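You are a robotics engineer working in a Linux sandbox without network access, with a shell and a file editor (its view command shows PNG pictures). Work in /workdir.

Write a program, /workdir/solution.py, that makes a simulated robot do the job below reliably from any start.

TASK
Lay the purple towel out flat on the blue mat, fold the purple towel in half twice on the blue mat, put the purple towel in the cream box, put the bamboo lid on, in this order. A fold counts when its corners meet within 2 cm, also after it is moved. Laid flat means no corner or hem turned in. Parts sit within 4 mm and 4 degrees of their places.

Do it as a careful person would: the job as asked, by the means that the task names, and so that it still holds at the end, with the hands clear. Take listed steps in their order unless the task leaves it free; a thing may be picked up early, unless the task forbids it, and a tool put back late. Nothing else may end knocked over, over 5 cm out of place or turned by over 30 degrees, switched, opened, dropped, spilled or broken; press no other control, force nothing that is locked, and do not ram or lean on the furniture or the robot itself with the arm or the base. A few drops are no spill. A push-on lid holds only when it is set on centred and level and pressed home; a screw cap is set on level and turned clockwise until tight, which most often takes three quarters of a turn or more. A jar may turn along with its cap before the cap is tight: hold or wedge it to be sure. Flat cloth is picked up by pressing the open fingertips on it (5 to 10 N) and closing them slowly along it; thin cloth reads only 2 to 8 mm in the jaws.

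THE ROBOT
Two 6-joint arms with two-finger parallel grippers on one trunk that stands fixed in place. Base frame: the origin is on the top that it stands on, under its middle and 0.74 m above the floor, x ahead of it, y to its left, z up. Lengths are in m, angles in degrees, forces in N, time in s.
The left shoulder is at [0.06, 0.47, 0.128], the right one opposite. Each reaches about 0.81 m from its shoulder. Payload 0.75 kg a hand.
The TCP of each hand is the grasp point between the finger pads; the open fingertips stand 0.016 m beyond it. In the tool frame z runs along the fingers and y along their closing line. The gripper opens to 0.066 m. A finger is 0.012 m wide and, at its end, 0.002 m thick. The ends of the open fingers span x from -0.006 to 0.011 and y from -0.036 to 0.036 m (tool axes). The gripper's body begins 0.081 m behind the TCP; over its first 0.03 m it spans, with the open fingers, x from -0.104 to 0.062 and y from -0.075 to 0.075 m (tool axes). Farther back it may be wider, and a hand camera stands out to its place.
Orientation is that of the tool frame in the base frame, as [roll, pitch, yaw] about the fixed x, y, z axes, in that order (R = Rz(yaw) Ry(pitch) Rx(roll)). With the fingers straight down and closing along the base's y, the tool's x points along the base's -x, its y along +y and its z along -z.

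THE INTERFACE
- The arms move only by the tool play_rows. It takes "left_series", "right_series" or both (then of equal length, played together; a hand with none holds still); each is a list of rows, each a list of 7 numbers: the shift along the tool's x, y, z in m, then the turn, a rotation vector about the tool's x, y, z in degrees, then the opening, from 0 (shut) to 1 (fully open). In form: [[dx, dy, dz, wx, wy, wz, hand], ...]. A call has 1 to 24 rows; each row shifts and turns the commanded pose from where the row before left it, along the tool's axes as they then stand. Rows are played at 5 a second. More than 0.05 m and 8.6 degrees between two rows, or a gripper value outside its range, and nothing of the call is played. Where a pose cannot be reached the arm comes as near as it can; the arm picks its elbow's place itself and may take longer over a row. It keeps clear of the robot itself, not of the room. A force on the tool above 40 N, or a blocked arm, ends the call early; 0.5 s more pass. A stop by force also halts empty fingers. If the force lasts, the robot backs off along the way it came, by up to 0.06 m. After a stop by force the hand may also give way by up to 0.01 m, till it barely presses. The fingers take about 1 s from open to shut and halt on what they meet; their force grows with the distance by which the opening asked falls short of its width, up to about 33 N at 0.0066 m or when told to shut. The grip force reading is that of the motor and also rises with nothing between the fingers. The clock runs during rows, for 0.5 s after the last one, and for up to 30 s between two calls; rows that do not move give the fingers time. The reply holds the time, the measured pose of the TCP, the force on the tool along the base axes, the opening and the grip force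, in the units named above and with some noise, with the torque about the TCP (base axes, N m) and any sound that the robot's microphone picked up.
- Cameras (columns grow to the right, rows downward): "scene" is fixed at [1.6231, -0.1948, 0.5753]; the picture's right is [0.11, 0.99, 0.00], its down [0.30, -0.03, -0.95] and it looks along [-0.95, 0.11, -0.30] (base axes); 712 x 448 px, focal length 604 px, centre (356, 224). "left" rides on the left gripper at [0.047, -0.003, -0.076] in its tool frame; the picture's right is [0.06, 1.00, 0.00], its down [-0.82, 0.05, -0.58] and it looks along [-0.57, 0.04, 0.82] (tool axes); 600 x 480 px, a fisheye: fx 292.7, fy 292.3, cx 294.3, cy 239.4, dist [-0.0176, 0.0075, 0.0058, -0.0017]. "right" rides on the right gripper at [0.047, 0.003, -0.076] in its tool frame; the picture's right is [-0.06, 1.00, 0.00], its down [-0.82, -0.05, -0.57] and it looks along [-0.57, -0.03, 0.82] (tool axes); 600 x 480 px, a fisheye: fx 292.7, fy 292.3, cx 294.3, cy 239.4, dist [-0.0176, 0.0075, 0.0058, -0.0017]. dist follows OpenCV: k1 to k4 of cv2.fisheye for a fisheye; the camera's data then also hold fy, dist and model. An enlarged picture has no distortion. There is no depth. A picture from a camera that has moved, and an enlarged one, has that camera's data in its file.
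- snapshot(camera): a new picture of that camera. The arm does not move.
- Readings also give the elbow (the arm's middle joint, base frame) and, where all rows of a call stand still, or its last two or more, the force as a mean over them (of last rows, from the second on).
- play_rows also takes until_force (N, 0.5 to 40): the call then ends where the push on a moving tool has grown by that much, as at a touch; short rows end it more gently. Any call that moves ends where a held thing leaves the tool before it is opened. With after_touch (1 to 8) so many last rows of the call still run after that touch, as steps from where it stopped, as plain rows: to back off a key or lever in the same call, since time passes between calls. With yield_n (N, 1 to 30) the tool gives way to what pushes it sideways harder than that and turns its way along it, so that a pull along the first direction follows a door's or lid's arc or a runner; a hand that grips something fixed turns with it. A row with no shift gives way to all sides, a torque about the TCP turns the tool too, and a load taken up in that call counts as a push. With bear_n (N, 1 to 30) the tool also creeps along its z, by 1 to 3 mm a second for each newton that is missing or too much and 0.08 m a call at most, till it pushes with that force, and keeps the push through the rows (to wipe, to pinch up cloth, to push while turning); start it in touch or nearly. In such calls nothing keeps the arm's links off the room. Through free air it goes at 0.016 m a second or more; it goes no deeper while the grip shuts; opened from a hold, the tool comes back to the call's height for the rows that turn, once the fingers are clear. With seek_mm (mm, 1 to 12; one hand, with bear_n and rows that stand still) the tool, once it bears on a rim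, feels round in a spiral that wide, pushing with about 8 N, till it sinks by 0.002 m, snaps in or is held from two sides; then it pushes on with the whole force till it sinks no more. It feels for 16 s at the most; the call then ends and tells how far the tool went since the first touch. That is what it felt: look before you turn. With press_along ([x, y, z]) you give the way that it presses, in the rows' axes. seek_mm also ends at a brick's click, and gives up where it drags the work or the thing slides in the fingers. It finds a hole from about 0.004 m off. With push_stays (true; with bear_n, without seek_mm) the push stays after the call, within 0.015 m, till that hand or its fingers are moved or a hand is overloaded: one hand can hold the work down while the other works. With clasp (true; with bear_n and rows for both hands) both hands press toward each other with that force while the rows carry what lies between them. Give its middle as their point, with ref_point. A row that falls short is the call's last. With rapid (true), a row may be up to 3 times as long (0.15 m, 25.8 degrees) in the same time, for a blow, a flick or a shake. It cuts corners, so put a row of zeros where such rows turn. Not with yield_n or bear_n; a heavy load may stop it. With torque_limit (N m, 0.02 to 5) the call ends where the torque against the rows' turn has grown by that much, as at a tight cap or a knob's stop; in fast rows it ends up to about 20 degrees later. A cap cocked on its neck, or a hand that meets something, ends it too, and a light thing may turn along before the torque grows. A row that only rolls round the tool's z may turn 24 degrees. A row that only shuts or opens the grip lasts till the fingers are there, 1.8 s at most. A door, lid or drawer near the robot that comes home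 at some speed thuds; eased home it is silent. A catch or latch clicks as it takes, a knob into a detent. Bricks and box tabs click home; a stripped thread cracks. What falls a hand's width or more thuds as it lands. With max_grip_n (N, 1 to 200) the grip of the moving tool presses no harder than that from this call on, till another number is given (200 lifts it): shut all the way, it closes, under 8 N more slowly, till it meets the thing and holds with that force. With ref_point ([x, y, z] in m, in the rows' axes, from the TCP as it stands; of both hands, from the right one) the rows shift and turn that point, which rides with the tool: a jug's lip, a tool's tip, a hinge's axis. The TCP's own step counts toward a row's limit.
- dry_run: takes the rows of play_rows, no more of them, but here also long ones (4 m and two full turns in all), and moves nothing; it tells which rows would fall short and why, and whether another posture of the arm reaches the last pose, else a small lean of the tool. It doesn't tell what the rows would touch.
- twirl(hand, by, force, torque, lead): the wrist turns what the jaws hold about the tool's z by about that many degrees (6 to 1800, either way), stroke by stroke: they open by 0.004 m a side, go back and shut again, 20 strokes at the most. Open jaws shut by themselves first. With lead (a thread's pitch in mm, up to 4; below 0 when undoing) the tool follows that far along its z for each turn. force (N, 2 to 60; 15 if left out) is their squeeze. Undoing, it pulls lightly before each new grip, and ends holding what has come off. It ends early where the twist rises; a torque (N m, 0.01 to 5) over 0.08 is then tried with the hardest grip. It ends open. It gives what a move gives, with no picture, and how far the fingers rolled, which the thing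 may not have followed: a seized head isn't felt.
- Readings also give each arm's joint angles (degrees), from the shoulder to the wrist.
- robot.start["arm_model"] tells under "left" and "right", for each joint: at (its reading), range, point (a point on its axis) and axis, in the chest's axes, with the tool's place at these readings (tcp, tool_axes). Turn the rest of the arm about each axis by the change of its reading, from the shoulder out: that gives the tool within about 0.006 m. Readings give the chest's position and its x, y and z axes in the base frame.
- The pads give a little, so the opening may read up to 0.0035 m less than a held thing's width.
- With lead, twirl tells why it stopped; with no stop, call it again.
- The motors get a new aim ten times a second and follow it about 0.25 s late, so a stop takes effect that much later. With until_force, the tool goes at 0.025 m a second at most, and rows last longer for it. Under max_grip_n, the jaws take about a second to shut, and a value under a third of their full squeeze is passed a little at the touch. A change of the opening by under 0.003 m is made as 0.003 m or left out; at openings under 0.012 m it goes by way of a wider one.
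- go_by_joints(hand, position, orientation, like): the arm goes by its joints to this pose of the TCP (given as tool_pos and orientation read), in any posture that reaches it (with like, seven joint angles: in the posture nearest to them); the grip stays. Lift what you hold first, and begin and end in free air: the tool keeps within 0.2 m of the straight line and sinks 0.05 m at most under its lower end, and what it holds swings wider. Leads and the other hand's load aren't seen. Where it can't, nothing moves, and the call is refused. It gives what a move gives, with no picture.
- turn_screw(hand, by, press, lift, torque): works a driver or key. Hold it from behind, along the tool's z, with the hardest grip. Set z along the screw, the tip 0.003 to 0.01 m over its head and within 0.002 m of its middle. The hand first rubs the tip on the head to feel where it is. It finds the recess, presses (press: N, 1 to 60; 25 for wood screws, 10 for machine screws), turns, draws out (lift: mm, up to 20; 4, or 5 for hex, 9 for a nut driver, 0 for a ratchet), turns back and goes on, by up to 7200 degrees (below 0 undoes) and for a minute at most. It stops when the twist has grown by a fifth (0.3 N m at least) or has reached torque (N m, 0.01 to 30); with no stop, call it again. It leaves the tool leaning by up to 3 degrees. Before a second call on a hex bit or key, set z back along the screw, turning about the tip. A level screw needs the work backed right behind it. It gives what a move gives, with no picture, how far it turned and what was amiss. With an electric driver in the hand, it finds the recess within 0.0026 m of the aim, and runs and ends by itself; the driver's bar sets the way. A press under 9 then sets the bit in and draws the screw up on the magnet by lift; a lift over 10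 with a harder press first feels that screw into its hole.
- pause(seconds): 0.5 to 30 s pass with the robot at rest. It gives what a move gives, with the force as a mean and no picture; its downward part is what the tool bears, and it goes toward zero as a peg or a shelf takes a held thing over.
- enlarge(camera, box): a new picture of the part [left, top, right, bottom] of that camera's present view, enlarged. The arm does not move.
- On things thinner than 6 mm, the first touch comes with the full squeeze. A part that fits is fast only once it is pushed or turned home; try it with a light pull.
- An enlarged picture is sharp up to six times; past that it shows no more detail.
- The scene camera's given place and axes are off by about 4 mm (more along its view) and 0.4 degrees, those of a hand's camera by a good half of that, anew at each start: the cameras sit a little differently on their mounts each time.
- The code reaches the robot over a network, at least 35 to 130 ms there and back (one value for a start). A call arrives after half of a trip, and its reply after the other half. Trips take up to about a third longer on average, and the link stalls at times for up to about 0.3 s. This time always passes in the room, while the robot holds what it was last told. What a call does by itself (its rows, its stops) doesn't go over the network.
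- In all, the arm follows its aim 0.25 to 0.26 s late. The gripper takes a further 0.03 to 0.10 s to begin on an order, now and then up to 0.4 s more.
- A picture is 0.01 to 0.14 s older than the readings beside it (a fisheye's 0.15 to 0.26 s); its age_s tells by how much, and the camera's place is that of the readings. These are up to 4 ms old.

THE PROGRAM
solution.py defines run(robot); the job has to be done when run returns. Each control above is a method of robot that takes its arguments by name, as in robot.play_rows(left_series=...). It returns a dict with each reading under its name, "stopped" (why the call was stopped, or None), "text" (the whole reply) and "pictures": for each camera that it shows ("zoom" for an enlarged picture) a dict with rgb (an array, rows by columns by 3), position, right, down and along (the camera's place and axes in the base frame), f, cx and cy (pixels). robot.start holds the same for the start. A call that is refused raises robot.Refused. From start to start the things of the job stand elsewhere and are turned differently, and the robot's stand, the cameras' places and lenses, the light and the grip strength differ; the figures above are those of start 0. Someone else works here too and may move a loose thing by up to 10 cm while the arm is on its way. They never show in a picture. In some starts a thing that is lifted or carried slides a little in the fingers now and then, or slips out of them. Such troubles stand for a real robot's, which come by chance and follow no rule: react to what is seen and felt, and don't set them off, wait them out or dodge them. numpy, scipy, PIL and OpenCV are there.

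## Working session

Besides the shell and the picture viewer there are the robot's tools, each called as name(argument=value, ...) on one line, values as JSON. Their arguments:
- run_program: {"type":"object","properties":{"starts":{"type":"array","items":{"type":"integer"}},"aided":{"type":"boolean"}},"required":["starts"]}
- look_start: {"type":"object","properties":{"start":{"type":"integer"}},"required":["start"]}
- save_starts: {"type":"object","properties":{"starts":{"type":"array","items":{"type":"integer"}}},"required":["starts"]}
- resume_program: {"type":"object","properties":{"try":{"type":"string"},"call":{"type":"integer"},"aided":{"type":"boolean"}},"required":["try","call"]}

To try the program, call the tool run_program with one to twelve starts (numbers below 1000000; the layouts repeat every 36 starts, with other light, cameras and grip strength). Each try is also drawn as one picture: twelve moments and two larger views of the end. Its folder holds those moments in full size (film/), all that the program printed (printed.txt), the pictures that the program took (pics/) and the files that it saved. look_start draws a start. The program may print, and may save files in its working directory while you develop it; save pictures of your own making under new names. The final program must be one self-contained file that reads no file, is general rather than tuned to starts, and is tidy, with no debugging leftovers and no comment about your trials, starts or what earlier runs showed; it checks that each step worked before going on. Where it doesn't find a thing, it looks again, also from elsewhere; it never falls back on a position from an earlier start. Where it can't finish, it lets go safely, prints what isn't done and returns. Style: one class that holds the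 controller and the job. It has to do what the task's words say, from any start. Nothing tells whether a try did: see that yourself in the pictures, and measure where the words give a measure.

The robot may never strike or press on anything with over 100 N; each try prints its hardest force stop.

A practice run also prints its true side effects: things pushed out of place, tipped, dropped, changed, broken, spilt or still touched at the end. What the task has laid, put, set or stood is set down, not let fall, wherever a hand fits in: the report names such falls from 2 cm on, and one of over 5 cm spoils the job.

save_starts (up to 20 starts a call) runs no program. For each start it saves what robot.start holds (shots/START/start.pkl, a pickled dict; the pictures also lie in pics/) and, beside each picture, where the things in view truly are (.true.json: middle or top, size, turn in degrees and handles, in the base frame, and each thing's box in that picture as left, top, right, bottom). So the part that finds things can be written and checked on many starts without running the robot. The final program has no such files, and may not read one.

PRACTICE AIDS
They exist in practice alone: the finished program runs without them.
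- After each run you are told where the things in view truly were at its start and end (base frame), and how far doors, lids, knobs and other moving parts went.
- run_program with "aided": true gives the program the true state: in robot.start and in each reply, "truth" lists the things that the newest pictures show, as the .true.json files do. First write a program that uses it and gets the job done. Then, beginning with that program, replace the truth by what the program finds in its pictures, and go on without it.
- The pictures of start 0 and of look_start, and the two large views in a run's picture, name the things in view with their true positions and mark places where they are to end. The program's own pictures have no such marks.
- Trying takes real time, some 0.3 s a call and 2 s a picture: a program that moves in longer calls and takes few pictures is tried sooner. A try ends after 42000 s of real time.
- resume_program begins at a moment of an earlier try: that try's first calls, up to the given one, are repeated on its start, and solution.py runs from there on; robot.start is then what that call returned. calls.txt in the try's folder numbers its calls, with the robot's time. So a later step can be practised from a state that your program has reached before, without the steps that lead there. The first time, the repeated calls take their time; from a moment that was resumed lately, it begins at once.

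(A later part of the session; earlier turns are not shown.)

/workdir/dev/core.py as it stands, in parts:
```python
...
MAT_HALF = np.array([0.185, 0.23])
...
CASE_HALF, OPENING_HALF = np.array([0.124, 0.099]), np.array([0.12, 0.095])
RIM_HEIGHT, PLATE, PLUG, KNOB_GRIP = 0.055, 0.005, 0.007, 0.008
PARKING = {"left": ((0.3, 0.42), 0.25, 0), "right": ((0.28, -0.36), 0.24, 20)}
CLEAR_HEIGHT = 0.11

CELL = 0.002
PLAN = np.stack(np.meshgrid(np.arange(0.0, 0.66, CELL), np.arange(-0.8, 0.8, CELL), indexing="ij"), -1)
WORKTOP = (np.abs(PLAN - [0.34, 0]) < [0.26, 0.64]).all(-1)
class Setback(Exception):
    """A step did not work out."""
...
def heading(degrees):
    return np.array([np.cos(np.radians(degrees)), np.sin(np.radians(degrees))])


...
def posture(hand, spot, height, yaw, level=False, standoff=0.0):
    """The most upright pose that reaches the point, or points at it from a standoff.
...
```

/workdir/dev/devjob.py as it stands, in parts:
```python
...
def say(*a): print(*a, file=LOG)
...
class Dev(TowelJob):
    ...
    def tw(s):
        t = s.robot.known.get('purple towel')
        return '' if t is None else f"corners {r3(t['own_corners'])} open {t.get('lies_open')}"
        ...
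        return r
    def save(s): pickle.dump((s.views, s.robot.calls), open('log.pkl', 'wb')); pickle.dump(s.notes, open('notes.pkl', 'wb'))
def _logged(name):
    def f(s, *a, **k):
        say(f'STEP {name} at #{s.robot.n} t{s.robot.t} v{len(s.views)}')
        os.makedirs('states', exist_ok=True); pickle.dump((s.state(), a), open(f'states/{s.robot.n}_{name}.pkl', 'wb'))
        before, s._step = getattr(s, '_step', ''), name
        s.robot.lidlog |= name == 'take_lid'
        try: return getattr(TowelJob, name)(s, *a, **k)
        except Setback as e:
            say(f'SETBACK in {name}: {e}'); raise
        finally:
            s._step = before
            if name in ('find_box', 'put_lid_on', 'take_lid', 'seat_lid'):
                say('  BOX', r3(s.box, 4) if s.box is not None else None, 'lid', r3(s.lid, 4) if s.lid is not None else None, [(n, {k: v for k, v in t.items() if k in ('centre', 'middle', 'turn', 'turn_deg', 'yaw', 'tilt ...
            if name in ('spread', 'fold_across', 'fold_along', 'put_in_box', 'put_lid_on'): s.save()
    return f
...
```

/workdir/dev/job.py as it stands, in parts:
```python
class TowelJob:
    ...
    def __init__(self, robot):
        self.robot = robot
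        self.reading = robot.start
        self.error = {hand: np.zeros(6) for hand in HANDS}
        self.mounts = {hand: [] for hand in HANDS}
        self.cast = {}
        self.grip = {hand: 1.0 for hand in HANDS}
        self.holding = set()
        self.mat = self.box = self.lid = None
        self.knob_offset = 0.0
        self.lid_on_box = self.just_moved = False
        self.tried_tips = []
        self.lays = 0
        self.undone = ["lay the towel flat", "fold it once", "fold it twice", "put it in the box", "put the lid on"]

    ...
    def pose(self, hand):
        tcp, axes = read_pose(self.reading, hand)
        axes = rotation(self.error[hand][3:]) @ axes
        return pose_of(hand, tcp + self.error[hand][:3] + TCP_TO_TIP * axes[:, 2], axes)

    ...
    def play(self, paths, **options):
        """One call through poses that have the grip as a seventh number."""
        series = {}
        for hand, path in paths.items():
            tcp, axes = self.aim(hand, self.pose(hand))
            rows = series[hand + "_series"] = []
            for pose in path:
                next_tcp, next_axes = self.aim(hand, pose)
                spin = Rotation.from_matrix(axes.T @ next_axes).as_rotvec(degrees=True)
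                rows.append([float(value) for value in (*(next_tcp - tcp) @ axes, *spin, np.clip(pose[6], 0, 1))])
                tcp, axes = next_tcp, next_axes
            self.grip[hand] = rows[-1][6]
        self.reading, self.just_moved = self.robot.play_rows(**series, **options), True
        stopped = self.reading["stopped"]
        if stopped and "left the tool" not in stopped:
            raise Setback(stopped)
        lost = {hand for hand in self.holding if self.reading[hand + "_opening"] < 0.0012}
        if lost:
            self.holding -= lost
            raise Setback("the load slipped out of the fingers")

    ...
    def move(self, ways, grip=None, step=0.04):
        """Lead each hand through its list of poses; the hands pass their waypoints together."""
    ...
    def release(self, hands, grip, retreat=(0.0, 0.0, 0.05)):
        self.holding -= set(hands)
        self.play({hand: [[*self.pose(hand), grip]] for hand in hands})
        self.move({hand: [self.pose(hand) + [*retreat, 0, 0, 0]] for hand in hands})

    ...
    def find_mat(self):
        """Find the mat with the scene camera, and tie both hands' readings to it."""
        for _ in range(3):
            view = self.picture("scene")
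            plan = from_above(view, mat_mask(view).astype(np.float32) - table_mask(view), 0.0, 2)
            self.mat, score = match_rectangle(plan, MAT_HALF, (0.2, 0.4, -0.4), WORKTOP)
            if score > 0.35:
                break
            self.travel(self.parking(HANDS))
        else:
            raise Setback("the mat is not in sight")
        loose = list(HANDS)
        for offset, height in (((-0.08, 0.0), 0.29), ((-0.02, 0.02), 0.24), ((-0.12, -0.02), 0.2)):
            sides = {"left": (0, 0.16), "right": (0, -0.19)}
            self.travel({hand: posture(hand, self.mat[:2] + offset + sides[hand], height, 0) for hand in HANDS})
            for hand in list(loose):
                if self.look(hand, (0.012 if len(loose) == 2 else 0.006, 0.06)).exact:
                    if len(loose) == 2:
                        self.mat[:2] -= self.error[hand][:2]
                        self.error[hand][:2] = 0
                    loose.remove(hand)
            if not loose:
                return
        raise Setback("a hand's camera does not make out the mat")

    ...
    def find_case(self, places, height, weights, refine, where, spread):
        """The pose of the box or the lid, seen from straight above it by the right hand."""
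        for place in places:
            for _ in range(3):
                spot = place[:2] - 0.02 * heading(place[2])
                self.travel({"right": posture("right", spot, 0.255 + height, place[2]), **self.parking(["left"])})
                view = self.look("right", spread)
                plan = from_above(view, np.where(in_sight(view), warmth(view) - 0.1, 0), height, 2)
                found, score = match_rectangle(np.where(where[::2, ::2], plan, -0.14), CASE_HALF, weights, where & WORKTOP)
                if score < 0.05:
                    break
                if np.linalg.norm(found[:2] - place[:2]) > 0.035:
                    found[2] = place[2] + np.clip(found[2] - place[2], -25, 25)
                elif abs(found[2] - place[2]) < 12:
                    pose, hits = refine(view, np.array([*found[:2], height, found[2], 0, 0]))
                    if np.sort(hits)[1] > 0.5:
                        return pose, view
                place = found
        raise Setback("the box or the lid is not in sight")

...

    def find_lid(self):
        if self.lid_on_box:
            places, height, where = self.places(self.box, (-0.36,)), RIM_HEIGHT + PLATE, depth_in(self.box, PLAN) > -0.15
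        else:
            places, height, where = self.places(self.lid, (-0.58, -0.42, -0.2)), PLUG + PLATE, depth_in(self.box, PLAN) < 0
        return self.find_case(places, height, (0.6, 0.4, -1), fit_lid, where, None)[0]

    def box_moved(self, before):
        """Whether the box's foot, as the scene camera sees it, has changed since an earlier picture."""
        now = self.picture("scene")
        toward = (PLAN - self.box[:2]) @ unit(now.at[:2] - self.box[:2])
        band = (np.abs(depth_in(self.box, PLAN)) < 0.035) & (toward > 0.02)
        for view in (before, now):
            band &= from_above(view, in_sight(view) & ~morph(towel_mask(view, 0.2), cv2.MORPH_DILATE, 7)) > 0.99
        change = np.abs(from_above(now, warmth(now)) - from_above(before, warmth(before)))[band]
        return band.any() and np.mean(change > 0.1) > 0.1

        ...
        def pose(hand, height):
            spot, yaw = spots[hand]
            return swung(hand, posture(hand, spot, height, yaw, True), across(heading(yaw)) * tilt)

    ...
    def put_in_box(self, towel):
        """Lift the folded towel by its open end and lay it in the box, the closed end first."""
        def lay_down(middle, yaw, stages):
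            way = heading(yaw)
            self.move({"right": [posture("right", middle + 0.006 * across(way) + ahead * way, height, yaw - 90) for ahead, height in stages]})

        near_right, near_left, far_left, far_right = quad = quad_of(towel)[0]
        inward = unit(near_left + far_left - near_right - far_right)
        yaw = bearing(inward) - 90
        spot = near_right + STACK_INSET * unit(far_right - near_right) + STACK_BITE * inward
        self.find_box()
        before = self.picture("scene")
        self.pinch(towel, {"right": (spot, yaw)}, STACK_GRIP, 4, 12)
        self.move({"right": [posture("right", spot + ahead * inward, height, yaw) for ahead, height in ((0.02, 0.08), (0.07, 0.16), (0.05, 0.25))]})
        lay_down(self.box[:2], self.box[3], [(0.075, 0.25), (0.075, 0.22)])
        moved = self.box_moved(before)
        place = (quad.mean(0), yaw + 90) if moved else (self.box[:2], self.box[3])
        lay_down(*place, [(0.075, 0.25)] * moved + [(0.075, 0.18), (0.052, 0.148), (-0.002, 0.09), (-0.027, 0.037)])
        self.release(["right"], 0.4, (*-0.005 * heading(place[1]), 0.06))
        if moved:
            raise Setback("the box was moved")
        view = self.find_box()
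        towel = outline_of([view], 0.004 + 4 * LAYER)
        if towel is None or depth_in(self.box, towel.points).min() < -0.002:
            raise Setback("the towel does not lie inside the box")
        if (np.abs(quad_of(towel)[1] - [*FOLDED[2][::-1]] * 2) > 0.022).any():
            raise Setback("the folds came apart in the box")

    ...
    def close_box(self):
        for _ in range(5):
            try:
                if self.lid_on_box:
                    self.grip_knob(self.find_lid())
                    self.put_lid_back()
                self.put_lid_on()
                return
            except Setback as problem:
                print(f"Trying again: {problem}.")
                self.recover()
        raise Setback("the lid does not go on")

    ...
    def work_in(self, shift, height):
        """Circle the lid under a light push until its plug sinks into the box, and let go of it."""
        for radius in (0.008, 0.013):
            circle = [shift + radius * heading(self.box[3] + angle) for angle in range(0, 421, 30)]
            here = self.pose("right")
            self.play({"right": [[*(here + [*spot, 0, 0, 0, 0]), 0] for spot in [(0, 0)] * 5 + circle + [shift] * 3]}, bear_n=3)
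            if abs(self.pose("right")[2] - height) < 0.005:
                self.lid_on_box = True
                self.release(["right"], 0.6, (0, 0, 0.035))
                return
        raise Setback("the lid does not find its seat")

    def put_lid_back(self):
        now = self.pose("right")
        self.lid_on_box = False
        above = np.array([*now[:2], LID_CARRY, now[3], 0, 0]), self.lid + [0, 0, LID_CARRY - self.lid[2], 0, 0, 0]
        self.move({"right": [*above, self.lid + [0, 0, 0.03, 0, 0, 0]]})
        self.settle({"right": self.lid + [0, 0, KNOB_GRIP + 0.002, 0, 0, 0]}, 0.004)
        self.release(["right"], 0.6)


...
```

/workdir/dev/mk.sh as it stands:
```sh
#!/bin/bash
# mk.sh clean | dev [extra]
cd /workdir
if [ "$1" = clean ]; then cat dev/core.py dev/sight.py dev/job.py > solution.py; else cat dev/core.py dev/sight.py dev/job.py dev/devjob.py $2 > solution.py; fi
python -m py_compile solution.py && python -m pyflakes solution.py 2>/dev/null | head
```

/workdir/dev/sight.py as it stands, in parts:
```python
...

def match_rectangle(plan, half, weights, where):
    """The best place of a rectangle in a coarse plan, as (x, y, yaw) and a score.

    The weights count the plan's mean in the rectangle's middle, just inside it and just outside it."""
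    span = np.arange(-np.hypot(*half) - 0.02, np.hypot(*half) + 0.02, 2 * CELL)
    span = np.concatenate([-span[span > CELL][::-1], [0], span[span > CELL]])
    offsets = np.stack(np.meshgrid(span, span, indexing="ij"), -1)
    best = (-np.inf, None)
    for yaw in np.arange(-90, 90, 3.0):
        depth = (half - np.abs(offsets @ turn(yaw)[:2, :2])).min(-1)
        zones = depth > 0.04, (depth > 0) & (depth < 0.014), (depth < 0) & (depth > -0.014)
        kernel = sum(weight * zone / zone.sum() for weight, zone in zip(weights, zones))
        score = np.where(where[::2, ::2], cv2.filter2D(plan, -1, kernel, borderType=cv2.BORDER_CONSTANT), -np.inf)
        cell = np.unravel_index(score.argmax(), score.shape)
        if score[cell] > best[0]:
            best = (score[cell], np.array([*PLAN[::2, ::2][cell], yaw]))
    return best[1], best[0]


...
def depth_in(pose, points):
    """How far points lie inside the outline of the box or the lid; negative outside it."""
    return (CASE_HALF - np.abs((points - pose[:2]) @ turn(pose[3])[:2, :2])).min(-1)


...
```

```bash
cd /workdir; python - <<'E'
s=open('dev/job.py').read()
def rep(a,b,n=1):
    global s
    assert s.count(a)==n,(a,s.count(a))
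    s=s.replace(a,b)
rep("        self.lid_on_box = self.just_moved = False\n","        self.just_moved = False\n")
rep("        self.mat = self.box = self.lid = None\n","        self.mat = self.box = self.lid = self.load_at = None\n")
rep("""        stopped = self.reading["stopped"]
""","""        if "right" in self.holding:
            self.load_at = self.pose("right")
        stopped = self.reading["stopped"]
""")
rep("""    def find_lid(self):
        if self.lid_on_box:
            places, height, where = self.places(self.box, (-0.36,)), RIM_HEIGHT + PLATE, depth_in(self.box, PLAN) > -0.15
        else:
            places, height, where = self.places(self.lid, (-0.58, -0.42, -0.2)), PLUG + PLATE, depth_in(self.box, PLAN) < 0
        return self.find_case(places, height, (0.6, 0.4, -1), fit_lid, where, None)[0]
""","""    def lid_on_box(self):
        return self.lid is not None and depth_in(self.box, self.load_at[:2]) > -0.02

    def find_lid(self):
        if self.lid_on_box():
            places, height, where = self.places(self.load_at, (-0.36,)), RIM_HEIGHT + PLATE, depth_in(self.box, PLAN) > -0.15
        else:
            places, height, where = self.places(self.lid, (-0.58, -0.42, -0.2)), PLUG + PLATE, depth_in(self.box, PLAN) < 0
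        return self.find_case(places, height, (0.6, 0.4, -1), fit_lid, where, None)[0]
""")
rep("                if self.lid_on_box:\n","                if self.lid_on_box():\n")
rep("                self.lid_on_box = True\n","")
rep("        self.lid_on_box = False\n","")
# yaw prior in find_case
rep("""                found, score = match_rectangle(np.where(where[::2, ::2], plan, -0.14), CASE_HALF, weights, where & WORKTOP)
""","""                found, score = match_rectangle(np.where(where[::2, ::2], plan, -0.14), CASE_HALF, weights, where & WORKTOP, place[2])
""")
rep("match_rectangle(plan, MAT_HALF, (0.2, 0.4, -0.4), WORKTOP)","match_rectangle(plan, MAT_HALF, (0.2, 0.4, -0.4), WORKTOP, 0.0)")
rep("""        band = (np.abs(depth_in(self.box, PLAN)) < 0.035) & (toward > 0.02)
""","""        band = (np.abs(depth_in(self.box, PLAN)) < 0.035) & (toward > 0.02)
        if self.lid is not None:
            band &= depth_in(self.lid, PLAN) < -0.04
""")
rep("""        self.move({"right": [posture("right", spot + ahead * inward, height, yaw) for ahead, height in ((0.02, 0.08), (0.07, 0.16), (0.05, 0.25))]})
        lay_down(self.box[:2], self.box[3], [(0.075, 0.25), (0.075, 0.22)])
        moved = self.box_moved(before)
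        place = (quad.mean(0), yaw + 90) if moved else (self.box[:2], self.box[3])
        lay_down(*place, [(0.075, 0.25)] * moved + [(0.075, 0.18), (0.052, 0.148), (-0.002, 0.09), (-0.027, 0.037)])
        self.release(["right"], 0.4, (*-0.005 * heading(place[1]), 0.06))
        if moved:
            raise Setback("the box was moved")
""","""        self.move({"right": [posture("right", spot + ahead * inward, height, yaw) for ahead, height in ((0.02, 0.08), (0.07, 0.16), (0.05, 0.25))]})
        stages = [(0.075, 0.25), (0.075, 0.18), (0.052, 0.148), (-0.002, 0.09), (-0.027, 0.037)]
        for part in (stages[:2], stages[2:4]):
            lay_down(self.box[:2], self.box[3], part)
            if self.box_moved(before):
                lay_down(self.box[:2], self.box[3], stages[:1])
                lay_down(quad.mean(0), yaw + 90, stages)
                self.release(["right"], 0.4)
                raise Setback("the box was moved")
        lay_down(self.box[:2], self.box[3], stages[4:])
        self.release(["right"], 0.4, (*-0.005 * heading(self.box[3]), 0.06))
""")
open('dev/job.py','w').write(s)
s=open('dev/sight.py').read()
rep("def match_rectangle(plan, half, weights, where):","def match_rectangle(plan, half, weights, where, near):")
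rep('''    """The best place of a rectangle in a coarse plan, as (x, y, yaw) and a score.''','''    """The best place of a rectangle in a coarse plan, as (x, y, yaw) and a score; the yaw lies near the given one.''')
rep("for yaw in np.arange(-90, 90, 3.0):","for yaw in near + np.arange(-48, 49, 3.0):")
open('dev/sight.py','w').write(s)
s=open('dev/core.py').read()
rep("CLEAR_HEIGHT = 0.11\n","CLEAR_HEIGHT, LID_CARRY = 0.11, 0.105\n")
open('dev/core.py','w').write(s)
s=open('dev/devjob.py').read()
s=s.replace("take_lid","grip_knob").replace("seat_lid","work_in")
s=s.replace("    def save(s):","""    def box_moved(s, before):
        r = super().box_moved(before); say('  MOVED?', r, [(t['centre'], t['yaw']) for n, t in s.robot.known.items() if n == 'cream box']); return r
    def save(s):""")
s=s.replace("            if name in ('spread',","            if name == 'put_in_box': say('  INBOX', s.tw())\n            if name in ('spread',")
open('dev/devjob.py','w').write(s)
E
dev/mk.sh dev
```

```text
(no output)
```

run_program(starts=[24,25,26,27,28,29], aided=true)

```text
start 24: the program ran to its end; ended at 451 s after 283 calls; force stops 0; side effects: tw towel is still touched; picture: runs/014_start24/film.png
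truly, at the start (base frame, m): purple towel middle [0.384, 0.462, 0.023], its own corners [[0.389, 0.384, 0.003], [0.487, 0.504, 0.015], [0.265, 0.528, 0.003], [0.419, 0.384, 0.046]], 25% lying open; blue mat top [0.385, 0.155, 0.0], turned 90.0 degrees; cream box top [0.344, -0.177, 0.005], turned 91.0 degrees; cream box middle [0.344, -0.177, 0.028], turned 91.0 degrees; bamboo lid middle [0.338, -0.428, 0.017], turned 91.0 degrees; plug-in lamp tube middle [0.293, -0.365, -0.177], turned 90.0 degrees; plug-in lamp tube middle [0.293, -0.31, -0.177], turned 90.0 degrees; plug-in lamp tube middle [0.293, -0.255, -0.177], turned 90.0 degrees
truly, at the end (base frame, m): purple towel middle [0.311, 0.313, 0.091], its own corners [[0.303, 0.396, 0.314], [0.306, 0.346, 0.003], [0.418, 0.149, 0.014], [0.28, 0.448, 0.058]], 28% lying open; blue mat top [0.385, 0.155, 0.0], turned 90.0 degrees; cream box middle [0.345, -0.184, 0.028], turned 92.0 degrees; bamboo lid middle [0.338, -0.428, 0.017], turned 91.0 degrees; mirror pan middle [0.319, 0.35, -0.172], turned 90.0 degrees; tube lamp body middle [0.245, 0.045, -0.144], turned 90.0 degrees; lamp cover board middle [0.245, 0.35, -0.187], turned 90.0 degrees; battery cell middle [0.36, 0.257, -0.324], turned 90.0 degrees; wrist rest lid middle [0.29, 0.3, -0.337], turned 90.0 degrees
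Trying again: no long edge lies open.
Trying again: the towel's free corner has not trailed out.
Trying again: the towel's free corner has not trailed out.
Traceback (most recent call last):
  File "solution.py", line 1216, in picture
    v = super().picture(camera)
  File "solution.py", line 699, in picture
    self.reading, self.just_moved = self.robot.pause(seconds=0.5), False
                                    ~~~~~~~~~~~~~~~~^^^^^^^^^^^^^
  File "solution.py", line 1192, in f
    if s.t > CAP: raise KeyboardInterrupt('cap')
                  ^^^^^^^^^^^^^^^^^^^^^^^^^^^^^^
KeyboardInterrupt: cap

start 25: the program ran to its end; ended at 454 s after 278 calls; force stops 0; side effects: tw towel is still touched; picture: runs/014_start25/film.png
truly, at the start (base frame, m): purple towel middle [0.342, 0.489, 0.027], its own corners [[0.33, 0.411, 0.003], [0.447, 0.499, 0.01], [0.238, 0.557, 0.003], [0.36, 0.391, 0.04]], 23% lying open; blue mat top [0.385, 0.155, 0.0], turned 90.0 degrees; cream box top [0.355, -0.169, 0.005], turned 89.0 degrees; cream box middle [0.355, -0.169, 0.028], turned 89.0 degrees; bamboo lid middle [0.385, -0.437, 0.017], turned 85.0 degrees
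truly, at the end (base frame, m): purple towel middle [0.288, 0.323, 0.082], its own corners [[0.305, 0.193, 0.002], [0.331, 0.396, 0.089], [0.303, 0.387, 0.175], [0.298, 0.211, 0.009]], 16% lying open; blue mat top [0.385, 0.155, 0.0], turned 90.0 degrees; cream box top [0.355, -0.169, 0.005], turned 89.0 degrees; cream box middle [0.355, -0.169, 0.028], turned 89.0 degrees; bamboo lid middle [0.385, -0.437, 0.017], turned 85.0 degrees; battery cell middle [0.36, 0.257, -0.324], turned 90.0 degrees; battery cell middle [0.36, 0.313, -0.324], turned 90.0 degrees; dust extractor housing middle [0.242, 0.045, -0.318], turned 90.0 degrees; grille parts board middle [0.245, 0.35, -0.352], turned 90.0 degrees; grille thumb nut middle [0.36, 0.385, -0.35], turned 90.0 degrees; grille thumb nut middle [0.36, 0.445, -0.35], turned 90.0 degrees
Trying again: no long edge lies open.
Trying again: a hand does not get to its place.
Trying again: no long edge lies open.
Trying again: the towel's free corner has not trailed out.
Traceback (most recent call last):
  File "solution.py", line 638, in move
    self.play({hand: path[:24] for hand, path in paths.items()})
    ~~~~~~~~~^^^^^^^^^^^^^^^^^^^^^^^^^^^^^^^^^^^^^^^^^^^^^^^^^^^
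  File "solution.py", line 609, in play
    self.reading, self.just_moved = self.robot.play_rows(**series, **options), True
                                    ~~~~~~~~~~~~~~~~~~~~^^^^^^^^^^^^^^^^^^^^^
  File "solution.py", line 1192, in f
    if s.t > CAP: raise KeyboardInterrupt('cap')
                  ^^^^^^^^^^^^^^^^^^^^^^^^^^^^^^
KeyboardInterrupt: cap

start 26: the program ran to its end; ended at 102 s after 79 calls; force stops 0; side effects: none; picture: runs/014_start26/film.png
truly, at the start (base frame, m): purple towel middle [0.357, 0.481, 0.026], its own corners [[0.359, 0.399, 0.003], [0.458, 0.509, 0.01], [0.245, 0.525, 0.003], [0.387, 0.39, 0.041]], 22% lying open; blue mat top [0.385, 0.155, 0.0], turned 90.0 degrees; cream box top [0.373, -0.171, 0.005], turned 90.0 degrees; cream box middle [0.373, -0.171, 0.028], turned 90.0 degrees; bamboo lid middle [0.324, -0.425, 0.017], turned 97.0 degrees
truly, at the end (base frame, m): purple towel middle [0.336, 0.184, 0.009], its own corners [[0.215, 0.088, 0.005], [0.429, 0.415, 0.013], [0.227, 0.261, 0.003], [0.262, 0.033, 0.003]], 53% lying open; blue mat top [0.385, 0.155, 0.0], turned 90.0 degrees; cream box top [0.373, -0.171, 0.005], turned 90.0 degrees; cream box middle [0.373, -0.171, 0.028], turned 90.0 degrees; bamboo lid middle [0.324, -0.425, 0.017], turned 97.0 degrees; lamp tube board middle [0.245, -0.26, -0.183], turned 90.0 degrees; mirror pan middle [0.319, 0.35, -0.172], turned 90.0 degrees; dust extractor housing middle [0.242, 0.045, -0.318], turned 90.0 degrees; lamp cover board middle [0.245, 0.35, -0.187], turned 90.0 degrees
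Trying again: no long edge lies open.
Trying again: a hand does not get to its place.
While clearing the hands: a hand does not get to its place.
Stopped: a hand does not get to its place.
While clearing the hands: a hand does not get to its place.
Not done: lay the towel flat, fold it once, fold it twice, put it in the box, put the lid on.

start 27: the program ran to its end; ended at 272 s after 191 calls; force stops 0; side effects: none; picture: runs/014_start27/film.png
truly, at the start (base frame, m): purple towel middle [0.39, 0.467, 0.025], its own corners [[0.365, 0.391, 0.003], [0.493, 0.476, 0.004], [0.284, 0.551, 0.003], [0.402, 0.38, 0.051]], 22% lying open; blue mat top [0.385, 0.155, 0.0], turned 90.0 degrees; cream box top [0.32, -0.164, 0.005], turned 79.0 degrees; cream box middle [0.32, -0.164, 0.028], turned 79.0 degrees; bamboo lid middle [0.378, -0.419, 0.017], turned 90.0 degrees
truly, at the end (base frame, m): purple towel middle [0.337, -0.163, 0.022], its own corners [[0.263, -0.101, 0.008], [0.251, -0.097, 0.009], [0.251, -0.095, 0.015], [0.373, -0.143, 0.008]], 26% lying open; blue mat top [0.385, 0.155, 0.0], turned 90.0 degrees; cream box top [0.318, -0.163, 0.005], turned 80.0 degrees; cream box middle [0.318, -0.163, 0.028], turned 80.0 degrees; bamboo lid middle [0.32, -0.162, 0.065], turned 80.0 degrees
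The job is done.

start 28: the program ran to its end; ended at 205 s after 142 calls; force stops 0; side effects: none; picture: runs/014_start28/film.png
truly, at the start (base frame, m): purple towel middle [0.342, 0.391, 0.026], its own corners [[0.329, 0.308, 0.003], [0.447, 0.407, 0.012], [0.232, 0.463, 0.003], [0.367, 0.31, 0.047]], 23% lying open; blue mat top [0.385, 0.055, 0.0], turned 90.0 degrees; cream box top [0.32, -0.265, 0.005], turned 97.0 degrees; cream box middle [0.32, -0.265, 0.028], turned 97.0 degrees; bamboo lid middle [0.333, -0.518, 0.017], turned 81.0 degrees
truly, at the end (base frame, m): purple towel middle [0.292, -0.004, 0.012], its own corners [[0.228, -0.106, 0.009], [0.232, -0.108, 0.014], [0.235, -0.1, 0.022], [0.221, -0.098, 0.006]], 26% lying open; blue mat top [0.385, 0.055, 0.0], turned 90.0 degrees; cream box top [0.32, -0.265, 0.005], turned 97.0 degrees; cream box middle [0.32, -0.265, 0.028], turned 97.0 degrees; bamboo lid middle [0.333, -0.518, 0.017], turned 81.0 degrees; dust extractor housing middle [0.242, -0.055, -0.318], turned 90.0 degrees
Stopped: a hand does not get to its place.
While clearing the hands: a hand does not get to its place.
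Not done: fold it twice, put it in the box, put the lid on.

start 29: the program ran to its end; ended at 451 s after 278 calls; force stops 0; side effects: tw towel is still touched; picture: runs/014_start29/film.png
truly, at the start (base frame, m): purple towel middle [0.347, 0.476, 0.026], its own corners [[0.35, 0.394, 0.003], [0.448, 0.505, 0.01], [0.233, 0.519, 0.003], [0.378, 0.386, 0.042]], 22% lying open; blue mat top [0.335, 0.105, 0.0], turned 90.0 degrees; cream box top [0.328, -0.22, 0.005], turned 69.0 degrees; cream box middle [0.328, -0.22, 0.028], turned 69.0 degrees; bamboo lid middle [0.303, -0.489, 0.017], turned 92.0 degrees
truly, at the end (base frame, m): purple towel middle [0.343, 0.395, 0.022], its own corners [[0.358, 0.319, 0.029], [0.333, 0.291, 0.007], [0.278, 0.348, 0.009], [0.405, 0.365, 0.04]], 23% lying open; blue mat top [0.335, 0.105, 0.0], turned 90.0 degrees; cream box top [0.328, -0.22, 0.005], turned 69.0 degrees; cream box middle [0.328, -0.22, 0.028], turned 69.0 degrees; bamboo lid middle [0.303, -0.489, 0.017], turned 92.0 degrees; battery cell middle [0.31, 0.263, -0.324], turned 90.0 degrees; grille thumb nut middle [0.31, 0.335, -0.35], turned 90.0 degrees; grille thumb nut middle [0.31, 0.395, -0.35], turned 90.0 degrees; battery cell middle [0.31, 0.207, -0.324], turned 90.0 degrees; wrist rest lid middle [0.24, 0.25, -0.337], turned 90.0 degrees; speed knob middle [0.24, 0.38, -0.349], turned 90.0 degrees
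Trying again: the towel's free corner has not trailed out.
Trying again: no long edge lies open.
Trying again: the towel's free corner has not trailed out.
Trying again: no long edge lies open.
Trying again: a hand does not get to its place.
Trying again: the towel's free corner has not trailed out.
Trying again: the towel's free corner has not trailed out.
Traceback (most recent call last):
  File "solution.py", line 923, in spread
    self.take_tail()
    ~~~~~~~~~~~~~~^^
  File "solution.py", line 1245, in f
    try: return getattr(TowelJob, name)(s, *a, **k)
                ~~~~~~~~~~~~~~~~~~~~~~~^^^^^^^^^^^^
  File "solution.py", line 969, in take_tail
    raise Setback("the towel's free corner has not trailed out")
<run_path>.Setback: the towel's free corner has not trailed out

During handling of the above exception, another exception occurred:

Traceback (most recent call last):
  File "solution.py", line 666, in release
    self.play({hand: [[*self.pose(hand), grip]] for hand in hands})
    ~~~~~~~~~^^^^^^^^^^^^^^^^^^^^^^^^^^^^^^^^^^^^^^^^^^^^^^^^^^^^^^
  File "solution.py", line 609, in play
    self.reading, self.just_moved = self.robot.play_rows(**series, **options), True
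                                    ~~~~~~~~~~~~~~~~~~~~^^^^^^^^^^^^^^^^^^^^^
  File "solution.py", line 1192, in f
    if s.t > CAP: raise KeyboardInterrupt('cap')
                  ^^^^^^^^^^^^^^^^^^^^^^^^^^^^^^
KeyboardInterrupt: cap
```

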